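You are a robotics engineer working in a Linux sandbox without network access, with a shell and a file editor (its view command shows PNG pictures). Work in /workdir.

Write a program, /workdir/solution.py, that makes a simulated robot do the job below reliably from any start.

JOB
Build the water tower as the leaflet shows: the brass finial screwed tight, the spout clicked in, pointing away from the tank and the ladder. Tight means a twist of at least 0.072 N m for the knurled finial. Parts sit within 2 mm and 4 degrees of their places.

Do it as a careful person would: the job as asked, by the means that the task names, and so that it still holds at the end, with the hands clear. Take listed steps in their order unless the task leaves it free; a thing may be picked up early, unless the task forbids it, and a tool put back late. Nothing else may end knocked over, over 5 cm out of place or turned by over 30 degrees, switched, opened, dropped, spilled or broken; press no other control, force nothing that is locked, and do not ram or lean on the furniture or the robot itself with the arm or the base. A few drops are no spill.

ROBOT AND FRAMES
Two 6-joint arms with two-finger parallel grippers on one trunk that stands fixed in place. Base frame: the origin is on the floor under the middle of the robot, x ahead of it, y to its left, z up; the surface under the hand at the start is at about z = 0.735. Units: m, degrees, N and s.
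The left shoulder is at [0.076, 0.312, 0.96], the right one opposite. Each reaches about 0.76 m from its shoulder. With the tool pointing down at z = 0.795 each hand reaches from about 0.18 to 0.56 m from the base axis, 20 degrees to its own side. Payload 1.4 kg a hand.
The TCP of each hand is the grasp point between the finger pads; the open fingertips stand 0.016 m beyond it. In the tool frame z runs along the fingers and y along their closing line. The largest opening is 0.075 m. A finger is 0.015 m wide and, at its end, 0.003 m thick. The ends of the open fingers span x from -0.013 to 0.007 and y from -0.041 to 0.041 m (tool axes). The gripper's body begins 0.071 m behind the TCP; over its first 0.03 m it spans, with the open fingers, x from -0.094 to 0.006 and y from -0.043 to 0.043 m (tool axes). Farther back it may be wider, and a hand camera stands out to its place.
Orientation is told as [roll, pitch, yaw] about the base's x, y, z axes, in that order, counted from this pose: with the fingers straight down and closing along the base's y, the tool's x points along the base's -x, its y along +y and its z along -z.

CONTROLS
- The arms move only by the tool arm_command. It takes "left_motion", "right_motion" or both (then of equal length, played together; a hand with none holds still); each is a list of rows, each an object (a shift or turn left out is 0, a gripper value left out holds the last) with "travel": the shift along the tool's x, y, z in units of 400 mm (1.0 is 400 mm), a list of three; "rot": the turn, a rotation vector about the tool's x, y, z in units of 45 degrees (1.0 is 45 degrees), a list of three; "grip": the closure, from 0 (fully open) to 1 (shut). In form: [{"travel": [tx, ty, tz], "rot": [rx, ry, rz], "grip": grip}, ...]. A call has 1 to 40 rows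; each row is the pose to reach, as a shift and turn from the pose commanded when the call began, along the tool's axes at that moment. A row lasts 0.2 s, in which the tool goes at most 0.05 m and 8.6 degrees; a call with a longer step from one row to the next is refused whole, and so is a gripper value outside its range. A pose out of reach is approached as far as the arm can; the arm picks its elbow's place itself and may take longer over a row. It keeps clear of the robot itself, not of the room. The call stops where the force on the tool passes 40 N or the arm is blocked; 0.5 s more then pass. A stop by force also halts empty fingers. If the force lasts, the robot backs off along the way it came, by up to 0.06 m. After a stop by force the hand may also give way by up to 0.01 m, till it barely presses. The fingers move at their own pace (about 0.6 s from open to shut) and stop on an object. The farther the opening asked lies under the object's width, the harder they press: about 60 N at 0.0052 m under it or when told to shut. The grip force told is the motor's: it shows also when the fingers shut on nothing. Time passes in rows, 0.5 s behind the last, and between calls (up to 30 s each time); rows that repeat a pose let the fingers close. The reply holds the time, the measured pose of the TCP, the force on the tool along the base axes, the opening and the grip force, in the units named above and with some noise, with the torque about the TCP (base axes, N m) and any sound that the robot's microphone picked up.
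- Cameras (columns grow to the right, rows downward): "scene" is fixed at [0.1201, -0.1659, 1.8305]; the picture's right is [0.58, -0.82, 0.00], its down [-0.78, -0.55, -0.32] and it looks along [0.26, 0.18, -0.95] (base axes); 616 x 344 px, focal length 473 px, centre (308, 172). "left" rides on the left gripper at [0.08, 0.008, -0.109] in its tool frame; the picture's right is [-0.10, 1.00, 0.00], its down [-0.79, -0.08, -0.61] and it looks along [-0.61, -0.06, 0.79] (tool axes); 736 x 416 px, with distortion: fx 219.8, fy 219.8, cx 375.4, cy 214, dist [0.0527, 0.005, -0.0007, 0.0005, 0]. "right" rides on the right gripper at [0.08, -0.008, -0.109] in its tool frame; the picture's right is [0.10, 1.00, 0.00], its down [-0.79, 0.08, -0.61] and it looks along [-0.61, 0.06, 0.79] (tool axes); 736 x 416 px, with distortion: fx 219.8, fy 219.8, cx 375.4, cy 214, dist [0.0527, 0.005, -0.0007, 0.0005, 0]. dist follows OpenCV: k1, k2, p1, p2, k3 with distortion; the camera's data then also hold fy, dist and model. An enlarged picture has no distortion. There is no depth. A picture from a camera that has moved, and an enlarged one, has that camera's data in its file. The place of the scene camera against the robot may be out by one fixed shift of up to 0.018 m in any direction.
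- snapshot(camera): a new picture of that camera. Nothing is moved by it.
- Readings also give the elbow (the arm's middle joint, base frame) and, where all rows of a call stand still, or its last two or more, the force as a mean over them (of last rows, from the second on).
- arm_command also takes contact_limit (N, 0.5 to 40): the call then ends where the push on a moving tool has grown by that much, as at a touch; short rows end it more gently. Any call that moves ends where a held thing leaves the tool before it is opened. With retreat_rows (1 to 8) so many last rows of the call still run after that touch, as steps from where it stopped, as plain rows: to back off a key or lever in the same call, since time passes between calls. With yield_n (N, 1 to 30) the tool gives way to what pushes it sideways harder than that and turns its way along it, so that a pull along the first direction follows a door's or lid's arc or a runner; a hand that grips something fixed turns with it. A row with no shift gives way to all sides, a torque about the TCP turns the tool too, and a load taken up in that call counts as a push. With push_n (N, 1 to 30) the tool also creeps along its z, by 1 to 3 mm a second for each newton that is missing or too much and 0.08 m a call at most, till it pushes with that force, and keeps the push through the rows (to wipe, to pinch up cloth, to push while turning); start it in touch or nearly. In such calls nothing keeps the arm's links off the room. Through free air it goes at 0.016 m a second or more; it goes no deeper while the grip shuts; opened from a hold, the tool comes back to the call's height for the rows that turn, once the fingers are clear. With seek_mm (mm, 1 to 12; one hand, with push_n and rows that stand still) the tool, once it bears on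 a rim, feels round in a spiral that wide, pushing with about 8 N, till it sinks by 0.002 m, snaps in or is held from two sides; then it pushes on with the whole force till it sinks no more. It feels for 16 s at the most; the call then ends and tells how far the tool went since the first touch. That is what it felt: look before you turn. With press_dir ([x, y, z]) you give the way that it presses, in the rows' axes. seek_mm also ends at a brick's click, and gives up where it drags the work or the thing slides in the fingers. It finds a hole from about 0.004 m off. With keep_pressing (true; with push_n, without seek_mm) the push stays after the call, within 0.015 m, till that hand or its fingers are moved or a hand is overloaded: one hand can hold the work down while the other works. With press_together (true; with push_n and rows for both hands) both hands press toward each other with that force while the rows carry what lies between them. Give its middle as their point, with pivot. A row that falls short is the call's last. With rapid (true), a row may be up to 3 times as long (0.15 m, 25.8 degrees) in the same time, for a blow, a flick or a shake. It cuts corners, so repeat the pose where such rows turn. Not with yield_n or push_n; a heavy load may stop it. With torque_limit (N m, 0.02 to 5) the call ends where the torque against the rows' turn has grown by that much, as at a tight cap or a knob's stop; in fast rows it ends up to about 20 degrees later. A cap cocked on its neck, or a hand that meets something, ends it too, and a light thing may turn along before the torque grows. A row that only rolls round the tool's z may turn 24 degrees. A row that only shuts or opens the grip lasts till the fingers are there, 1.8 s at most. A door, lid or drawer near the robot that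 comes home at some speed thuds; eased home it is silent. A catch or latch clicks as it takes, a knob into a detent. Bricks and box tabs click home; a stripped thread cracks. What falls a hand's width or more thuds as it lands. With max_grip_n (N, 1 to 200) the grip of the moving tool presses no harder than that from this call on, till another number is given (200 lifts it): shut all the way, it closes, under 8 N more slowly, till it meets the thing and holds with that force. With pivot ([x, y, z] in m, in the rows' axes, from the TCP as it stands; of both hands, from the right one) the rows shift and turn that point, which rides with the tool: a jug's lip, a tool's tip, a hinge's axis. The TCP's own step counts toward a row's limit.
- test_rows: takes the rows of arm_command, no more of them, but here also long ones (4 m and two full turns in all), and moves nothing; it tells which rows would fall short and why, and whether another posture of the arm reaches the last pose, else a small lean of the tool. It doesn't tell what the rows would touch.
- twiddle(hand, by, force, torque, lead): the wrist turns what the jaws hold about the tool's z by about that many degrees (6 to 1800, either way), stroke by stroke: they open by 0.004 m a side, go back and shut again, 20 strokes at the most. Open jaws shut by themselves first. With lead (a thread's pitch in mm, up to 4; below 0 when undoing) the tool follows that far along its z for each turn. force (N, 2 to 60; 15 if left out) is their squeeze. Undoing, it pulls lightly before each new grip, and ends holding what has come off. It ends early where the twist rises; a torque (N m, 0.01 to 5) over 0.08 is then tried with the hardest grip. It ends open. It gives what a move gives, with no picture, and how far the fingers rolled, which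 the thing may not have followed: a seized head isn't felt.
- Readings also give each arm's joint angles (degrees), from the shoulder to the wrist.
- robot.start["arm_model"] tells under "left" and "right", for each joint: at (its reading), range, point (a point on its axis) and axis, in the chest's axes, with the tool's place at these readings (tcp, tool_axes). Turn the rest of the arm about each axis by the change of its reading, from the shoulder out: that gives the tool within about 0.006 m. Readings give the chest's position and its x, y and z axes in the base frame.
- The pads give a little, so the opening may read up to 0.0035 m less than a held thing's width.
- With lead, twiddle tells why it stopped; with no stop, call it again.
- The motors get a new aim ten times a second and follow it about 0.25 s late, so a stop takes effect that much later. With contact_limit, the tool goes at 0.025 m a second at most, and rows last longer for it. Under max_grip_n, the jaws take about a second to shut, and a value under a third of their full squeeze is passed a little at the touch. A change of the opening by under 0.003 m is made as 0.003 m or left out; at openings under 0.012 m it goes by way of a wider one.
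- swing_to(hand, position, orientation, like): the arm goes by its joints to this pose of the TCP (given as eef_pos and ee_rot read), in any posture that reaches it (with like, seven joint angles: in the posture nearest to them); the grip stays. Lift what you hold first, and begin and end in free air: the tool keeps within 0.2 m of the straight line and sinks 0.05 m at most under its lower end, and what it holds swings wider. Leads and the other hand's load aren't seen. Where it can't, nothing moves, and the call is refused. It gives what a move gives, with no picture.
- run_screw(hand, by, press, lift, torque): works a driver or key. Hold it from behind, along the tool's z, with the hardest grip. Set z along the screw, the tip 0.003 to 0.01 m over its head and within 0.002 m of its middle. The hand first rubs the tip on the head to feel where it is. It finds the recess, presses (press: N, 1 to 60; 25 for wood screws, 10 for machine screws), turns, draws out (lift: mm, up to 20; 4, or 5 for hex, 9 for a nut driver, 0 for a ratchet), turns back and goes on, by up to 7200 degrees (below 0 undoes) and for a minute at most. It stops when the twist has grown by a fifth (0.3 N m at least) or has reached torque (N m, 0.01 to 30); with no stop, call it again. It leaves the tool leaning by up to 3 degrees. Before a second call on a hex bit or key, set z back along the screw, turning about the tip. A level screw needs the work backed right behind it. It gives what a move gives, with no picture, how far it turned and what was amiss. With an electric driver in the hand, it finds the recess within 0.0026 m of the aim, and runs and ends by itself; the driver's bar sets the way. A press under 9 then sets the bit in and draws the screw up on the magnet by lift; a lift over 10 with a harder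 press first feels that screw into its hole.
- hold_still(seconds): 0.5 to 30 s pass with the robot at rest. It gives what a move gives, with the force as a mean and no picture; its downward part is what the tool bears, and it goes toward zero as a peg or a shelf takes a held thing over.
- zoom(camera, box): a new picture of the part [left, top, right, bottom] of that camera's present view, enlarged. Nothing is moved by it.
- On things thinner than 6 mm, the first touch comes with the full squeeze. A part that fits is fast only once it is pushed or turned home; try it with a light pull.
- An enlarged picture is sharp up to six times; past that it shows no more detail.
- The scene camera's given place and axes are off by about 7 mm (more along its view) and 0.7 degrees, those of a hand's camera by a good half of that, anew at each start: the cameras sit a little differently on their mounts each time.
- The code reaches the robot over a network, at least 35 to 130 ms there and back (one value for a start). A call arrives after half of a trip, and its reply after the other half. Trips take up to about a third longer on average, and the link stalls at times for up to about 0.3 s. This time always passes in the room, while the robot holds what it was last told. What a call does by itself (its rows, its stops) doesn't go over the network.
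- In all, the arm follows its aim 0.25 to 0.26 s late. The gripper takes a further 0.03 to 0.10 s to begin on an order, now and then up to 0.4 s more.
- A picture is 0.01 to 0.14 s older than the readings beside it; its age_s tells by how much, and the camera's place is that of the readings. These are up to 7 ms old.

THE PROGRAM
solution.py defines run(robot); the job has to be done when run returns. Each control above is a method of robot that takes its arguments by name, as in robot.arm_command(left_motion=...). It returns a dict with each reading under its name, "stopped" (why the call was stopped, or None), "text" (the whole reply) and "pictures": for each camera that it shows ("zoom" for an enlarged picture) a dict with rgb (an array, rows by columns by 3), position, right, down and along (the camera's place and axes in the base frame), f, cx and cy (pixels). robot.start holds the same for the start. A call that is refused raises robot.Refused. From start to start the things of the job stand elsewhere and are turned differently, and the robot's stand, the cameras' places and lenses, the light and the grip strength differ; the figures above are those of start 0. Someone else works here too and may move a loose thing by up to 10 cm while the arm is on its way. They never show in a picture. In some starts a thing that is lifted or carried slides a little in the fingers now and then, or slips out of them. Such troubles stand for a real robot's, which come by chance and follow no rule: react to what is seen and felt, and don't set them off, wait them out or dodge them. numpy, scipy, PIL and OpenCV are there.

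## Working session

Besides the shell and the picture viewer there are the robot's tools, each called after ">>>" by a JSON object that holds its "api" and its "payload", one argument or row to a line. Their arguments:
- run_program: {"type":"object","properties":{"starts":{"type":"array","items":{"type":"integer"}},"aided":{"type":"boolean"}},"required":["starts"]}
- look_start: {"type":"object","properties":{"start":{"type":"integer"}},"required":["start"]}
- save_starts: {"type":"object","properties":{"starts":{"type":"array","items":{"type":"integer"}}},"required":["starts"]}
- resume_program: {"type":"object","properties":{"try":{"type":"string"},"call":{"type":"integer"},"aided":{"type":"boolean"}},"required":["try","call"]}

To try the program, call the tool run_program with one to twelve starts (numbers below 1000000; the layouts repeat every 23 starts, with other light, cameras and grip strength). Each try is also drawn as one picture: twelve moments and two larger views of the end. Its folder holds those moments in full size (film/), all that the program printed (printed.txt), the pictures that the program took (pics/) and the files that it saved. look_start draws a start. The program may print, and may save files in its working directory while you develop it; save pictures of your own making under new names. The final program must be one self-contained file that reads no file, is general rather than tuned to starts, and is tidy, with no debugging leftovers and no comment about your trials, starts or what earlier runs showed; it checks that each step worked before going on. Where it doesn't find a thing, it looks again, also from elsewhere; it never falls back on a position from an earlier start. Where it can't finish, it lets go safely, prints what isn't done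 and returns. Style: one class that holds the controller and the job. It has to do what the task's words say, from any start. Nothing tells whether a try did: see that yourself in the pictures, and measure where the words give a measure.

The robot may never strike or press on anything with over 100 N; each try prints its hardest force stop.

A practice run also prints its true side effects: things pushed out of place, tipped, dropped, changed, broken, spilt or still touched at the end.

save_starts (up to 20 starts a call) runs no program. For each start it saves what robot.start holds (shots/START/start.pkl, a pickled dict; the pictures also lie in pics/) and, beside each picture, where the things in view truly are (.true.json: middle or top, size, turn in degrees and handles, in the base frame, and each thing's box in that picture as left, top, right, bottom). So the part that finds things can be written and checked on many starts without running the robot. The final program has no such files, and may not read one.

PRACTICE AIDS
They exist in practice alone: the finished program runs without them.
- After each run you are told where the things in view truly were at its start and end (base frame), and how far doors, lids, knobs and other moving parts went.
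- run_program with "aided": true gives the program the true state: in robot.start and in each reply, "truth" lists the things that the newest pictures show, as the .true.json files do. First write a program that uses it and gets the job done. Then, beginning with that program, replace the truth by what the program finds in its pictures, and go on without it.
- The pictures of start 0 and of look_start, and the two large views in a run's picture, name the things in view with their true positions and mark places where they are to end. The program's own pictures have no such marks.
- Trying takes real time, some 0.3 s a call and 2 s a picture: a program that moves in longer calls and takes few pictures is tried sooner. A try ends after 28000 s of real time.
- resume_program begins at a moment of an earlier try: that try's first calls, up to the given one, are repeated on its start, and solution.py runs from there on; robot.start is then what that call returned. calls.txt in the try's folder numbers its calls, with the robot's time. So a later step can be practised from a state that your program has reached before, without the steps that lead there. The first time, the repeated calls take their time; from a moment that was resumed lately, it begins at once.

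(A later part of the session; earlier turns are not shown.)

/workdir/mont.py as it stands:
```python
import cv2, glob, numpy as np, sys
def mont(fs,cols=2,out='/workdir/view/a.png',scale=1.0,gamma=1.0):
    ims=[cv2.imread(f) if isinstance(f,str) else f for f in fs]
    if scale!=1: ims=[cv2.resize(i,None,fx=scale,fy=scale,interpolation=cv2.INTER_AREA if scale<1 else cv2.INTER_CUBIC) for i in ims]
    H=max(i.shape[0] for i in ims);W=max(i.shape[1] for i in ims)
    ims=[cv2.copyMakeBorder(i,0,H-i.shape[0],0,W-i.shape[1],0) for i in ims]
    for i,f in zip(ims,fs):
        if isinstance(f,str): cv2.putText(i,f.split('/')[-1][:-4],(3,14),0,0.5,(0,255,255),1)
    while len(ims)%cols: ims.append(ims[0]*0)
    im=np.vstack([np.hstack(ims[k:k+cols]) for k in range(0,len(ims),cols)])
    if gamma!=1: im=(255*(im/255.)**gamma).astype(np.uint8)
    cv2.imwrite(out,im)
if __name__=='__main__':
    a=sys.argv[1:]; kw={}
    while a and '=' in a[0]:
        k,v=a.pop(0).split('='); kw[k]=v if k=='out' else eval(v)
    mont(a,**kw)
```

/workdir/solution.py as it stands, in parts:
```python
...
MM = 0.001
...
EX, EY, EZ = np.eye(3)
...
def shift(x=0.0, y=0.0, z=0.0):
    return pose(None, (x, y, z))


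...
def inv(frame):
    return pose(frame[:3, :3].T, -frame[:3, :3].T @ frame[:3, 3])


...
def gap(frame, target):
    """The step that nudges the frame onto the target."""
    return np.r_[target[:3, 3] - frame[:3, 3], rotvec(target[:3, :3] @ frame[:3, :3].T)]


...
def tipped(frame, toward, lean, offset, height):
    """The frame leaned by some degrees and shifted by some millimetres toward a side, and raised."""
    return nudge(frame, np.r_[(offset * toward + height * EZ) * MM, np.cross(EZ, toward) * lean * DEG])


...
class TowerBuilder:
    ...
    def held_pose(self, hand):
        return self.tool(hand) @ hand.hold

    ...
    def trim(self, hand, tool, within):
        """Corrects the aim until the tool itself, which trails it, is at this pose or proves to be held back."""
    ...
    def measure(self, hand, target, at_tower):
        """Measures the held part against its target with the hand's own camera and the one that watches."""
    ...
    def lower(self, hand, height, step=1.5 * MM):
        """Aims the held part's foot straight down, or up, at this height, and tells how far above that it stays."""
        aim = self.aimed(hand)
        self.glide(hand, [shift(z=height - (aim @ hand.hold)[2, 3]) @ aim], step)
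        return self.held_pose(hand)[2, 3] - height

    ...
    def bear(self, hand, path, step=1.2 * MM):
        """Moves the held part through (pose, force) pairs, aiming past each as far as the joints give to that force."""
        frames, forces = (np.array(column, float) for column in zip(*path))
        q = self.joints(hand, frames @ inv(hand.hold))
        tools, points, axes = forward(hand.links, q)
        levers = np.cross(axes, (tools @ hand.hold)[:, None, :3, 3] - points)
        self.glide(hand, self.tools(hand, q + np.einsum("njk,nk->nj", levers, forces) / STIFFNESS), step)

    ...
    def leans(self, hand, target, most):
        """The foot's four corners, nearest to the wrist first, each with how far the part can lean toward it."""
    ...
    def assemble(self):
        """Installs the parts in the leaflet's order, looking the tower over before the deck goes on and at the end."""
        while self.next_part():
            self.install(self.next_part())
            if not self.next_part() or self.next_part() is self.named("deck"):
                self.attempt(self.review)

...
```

>>> {"api": "resume_program", "payload": {
  "try": "039_start43",
  "call": 778
}}

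```text
start 43: the program ran to its end; ended at 1412 s after 66 calls; force stops 0; side effects: tower ladder is still touched; picture: runs/040_start43/film.png
truly, at the start (base frame, m): boarded pipe shaft middle [0.257, 0.005, 0.775], turned -76.0 degrees; timber leg middle [0.44, 0.17, 0.778], turned -90.0 degrees; timber leg middle [0.44, 0.125, 0.778], turned -90.0 degrees; timber leg middle [0.44, 0.08, 0.778], turned -90.0 degrees; timber leg middle [0.44, 0.035, 0.778], turned -90.0 degrees; plank deck middle [0.303, -0.449, 0.751], turned 103.0 degrees; stave tank middle [0.433, -0.305, 0.769], turned 161.0 degrees; conical roof middle [0.408, -0.446, 0.754], turned 138.0 degrees; ladder middle [0.36, 0.18, 0.79], turned -90.0 degrees; knurled finial middle [0.504, -0.454, 0.751], turned -101.0 degrees; filler spout middle [0.283, 0.04, 0.75], turned -2.0 degrees; tower base middle [0.415, -0.12, 0.822], turned -90.0 degrees; blue project board middle [0.51, -0.12, 0.742], turned -90.0 degrees; water tower leaflet middle [0.667, -0.12, 0.877], turned -90.0 degrees; blue plug middle [0.52, 0.574, 0.741], turned 180.0 degrees; blue lead middle [0.54, 0.421, 0.737]
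truly, at the end (base frame, m): boarded pipe shaft middle [0.416, -0.119, 0.783], turned 180.0 degrees; timber leg middle [0.395, -0.142, 0.786], turned -180.0 degrees; timber leg middle [0.394, -0.096, 0.786], turned -90.0 degrees; timber leg middle [0.437, -0.142, 0.786], turned 1.0 degrees; timber leg middle [0.437, -0.096, 0.786], turned -180.0 degrees; plank deck middle [0.415, -0.119, 0.821], turned -91.0 degrees; stave tank middle [0.416, -0.118, 0.848], turned 142.0 degrees; conical roof middle [0.416, -0.119, 0.883], turned -164.0 degrees; ladder middle [0.416, -0.178, 0.804], turned -93.0 degrees; knurled finial middle [0.416, -0.119, 0.905], turned -172.0 degrees; filler spout middle [0.284, 0.04, 0.75], turned -2.0 degrees; tower base middle [0.416, -0.119, 0.822], turned -90.0 degrees; blue project board middle [0.51, -0.12, 0.742], turned -90.0 degrees; water tower leaflet middle [0.667, -0.12, 0.877], turned -90.0 degrees
. 1.] 3.0
  want (-2.4,-61.4,17.0;t4.2,y-0.1) aim (-2.3,-61.2,17.2;t4.2,y-0.1) is (-1.7,-59.8,17.1;t3.8,y0.1) F [-4.4  1.3  1.2] T [ 0.04 -0.03  0.05]
  want (-2.4,-61.4,14.0;t4.2,y-0.1) aim (-3.2,-63.3,11.9;t4.8,y-0.1) is (-2.2,-60.8,13.9;t3.9,y-0.1) F [ 1.1 -0.9  5.6] T [-0.1   0.    0.02]
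  want (-1.2,-60.2,14.0;t4.2,y-0.1) aim (3.3,-58.9,14.2;t3.4,y0.2) is (-1.4,-58.8,14.7;t4.5,y0.2) F [-4.6 -3.   4.4] T [0.08 0.02 0.  ]
  want (0.6,-58.4,13.3;t4.2,y-0.1) aim (5.1,-57.1,13.5;t3.4,y0.2) is (-1.3,-58.4,14.5;t4.6,y0.2) F [-6.1 -5.3  6.6] T [ 0.05 -0.04  0.02]
  want (0.3,-58.7,12.0;t2.1,y-0.0) aim (2.0,-59.1,11.0;t2.1,y0.1) is (0.1,-57.7,12.8;t2.2,y-0.0) F [-1.6 -1.3  5.2] T [-0.07  0.1   0.05]
  want (0.0,-59.0,10.0;t0.0,y-0.0) aim (-1.1,-61.0,7.7;t0.7,y0.0) is (-0.2,-57.7,12.6;t0.6,y-0.1) F [ 0.9 -5.5  9.9] T [-0.1   0.09  0.09]
corner [-1.  1.] 3.0
  want (2.4,-61.4,17.0;t4.2,y0.1) aim (2.5,-61.2,17.2;t4.2,y0.1) is (2.5,-59.7,16.2;t3.5,y0.2) F [ 4.7 -1.6 -1.8] T [0.06 0.03 0.  ]
  want (2.4,-61.4,14.0;t4.2,y0.1) aim (1.0,-63.3,11.8;t4.5,y0.1) is (2.2,-59.9,14.3;t3.8,y0.3) F [ 2.8 -3.9  3.3] T [-0.05  0.05  0.  ]
  want (1.2,-60.2,14.0;t4.2,y0.1) aim (-6.2,-58.5,12.0;t3.1,y0.0) is (1.2,-58.5,13.7;t3.7,y0.1) F [-0.7 -4.   4.4] T [ 0.18 -0.05 -0.07]
  want (-0.6,-58.4,13.3;t4.2,y0.1) aim (-8.0,-56.7,11.3;t3.1,y0.0) is (0.8,-57.9,13.4;t3.9,y-0.1) F [ 2.6 -6.4  7.1] T [ 0.12 -0.04 -0.05]
  want (-0.3,-58.7,12.0;t2.1,y0.0) aim (-4.5,-58.9,9.9;t1.9,y-0.0) is (0.8,-57.5,13.0;t2.0,y0.0) F [-4.1 -2.3  8.4] T [-0.02 -0.13 -0.03]
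  want (0.0,-59.0,10.0;t0.0,y-0.0) aim (-1.1,-61.0,7.7;t0.7,y0.0) is (1.3,-56.9,13.1;t0.8,y0.1) F [-3.3 -2.9 11.1] T [-0.17 -0.06 -0.01]
Traceback (most recent call last):
  File "solution.py", line 25, in plug_in
    raise KeyError('done')
KeyError: 'done'
ladder:1m/0t@844
end calls 844 pics 18 clock 1411.9 O [ 0.405 -0.12   0.744]
shaft*(0.2,0.1,7.6;t0.1,y-89.6) leg*(21.2,22.9,8.0;t0.2,y-90.5) leg*(21.0,-23.3,8.0;t0.1,y89.6) leg*(-20.6,23.1,8.0;t0.1,y-0.8) leg*(-20.8,-22.9,8.0;t0.1,y-90.0) deck*(0.6,0.6,70.1;t0.1,y-0.0) tank*(-0.1,-0.7,78.9;t0.5,y-14.9) roof*(-0.7,-0.3,128.9;t0.3,y75.1) finial*(0.0,0.0,148.1;t0.0,y0.0) ladder(-55.1,300.4,0.1;t0.3,y3.1) spout(-116.3,183.5,8.4;t90.4,y-61.0)
```

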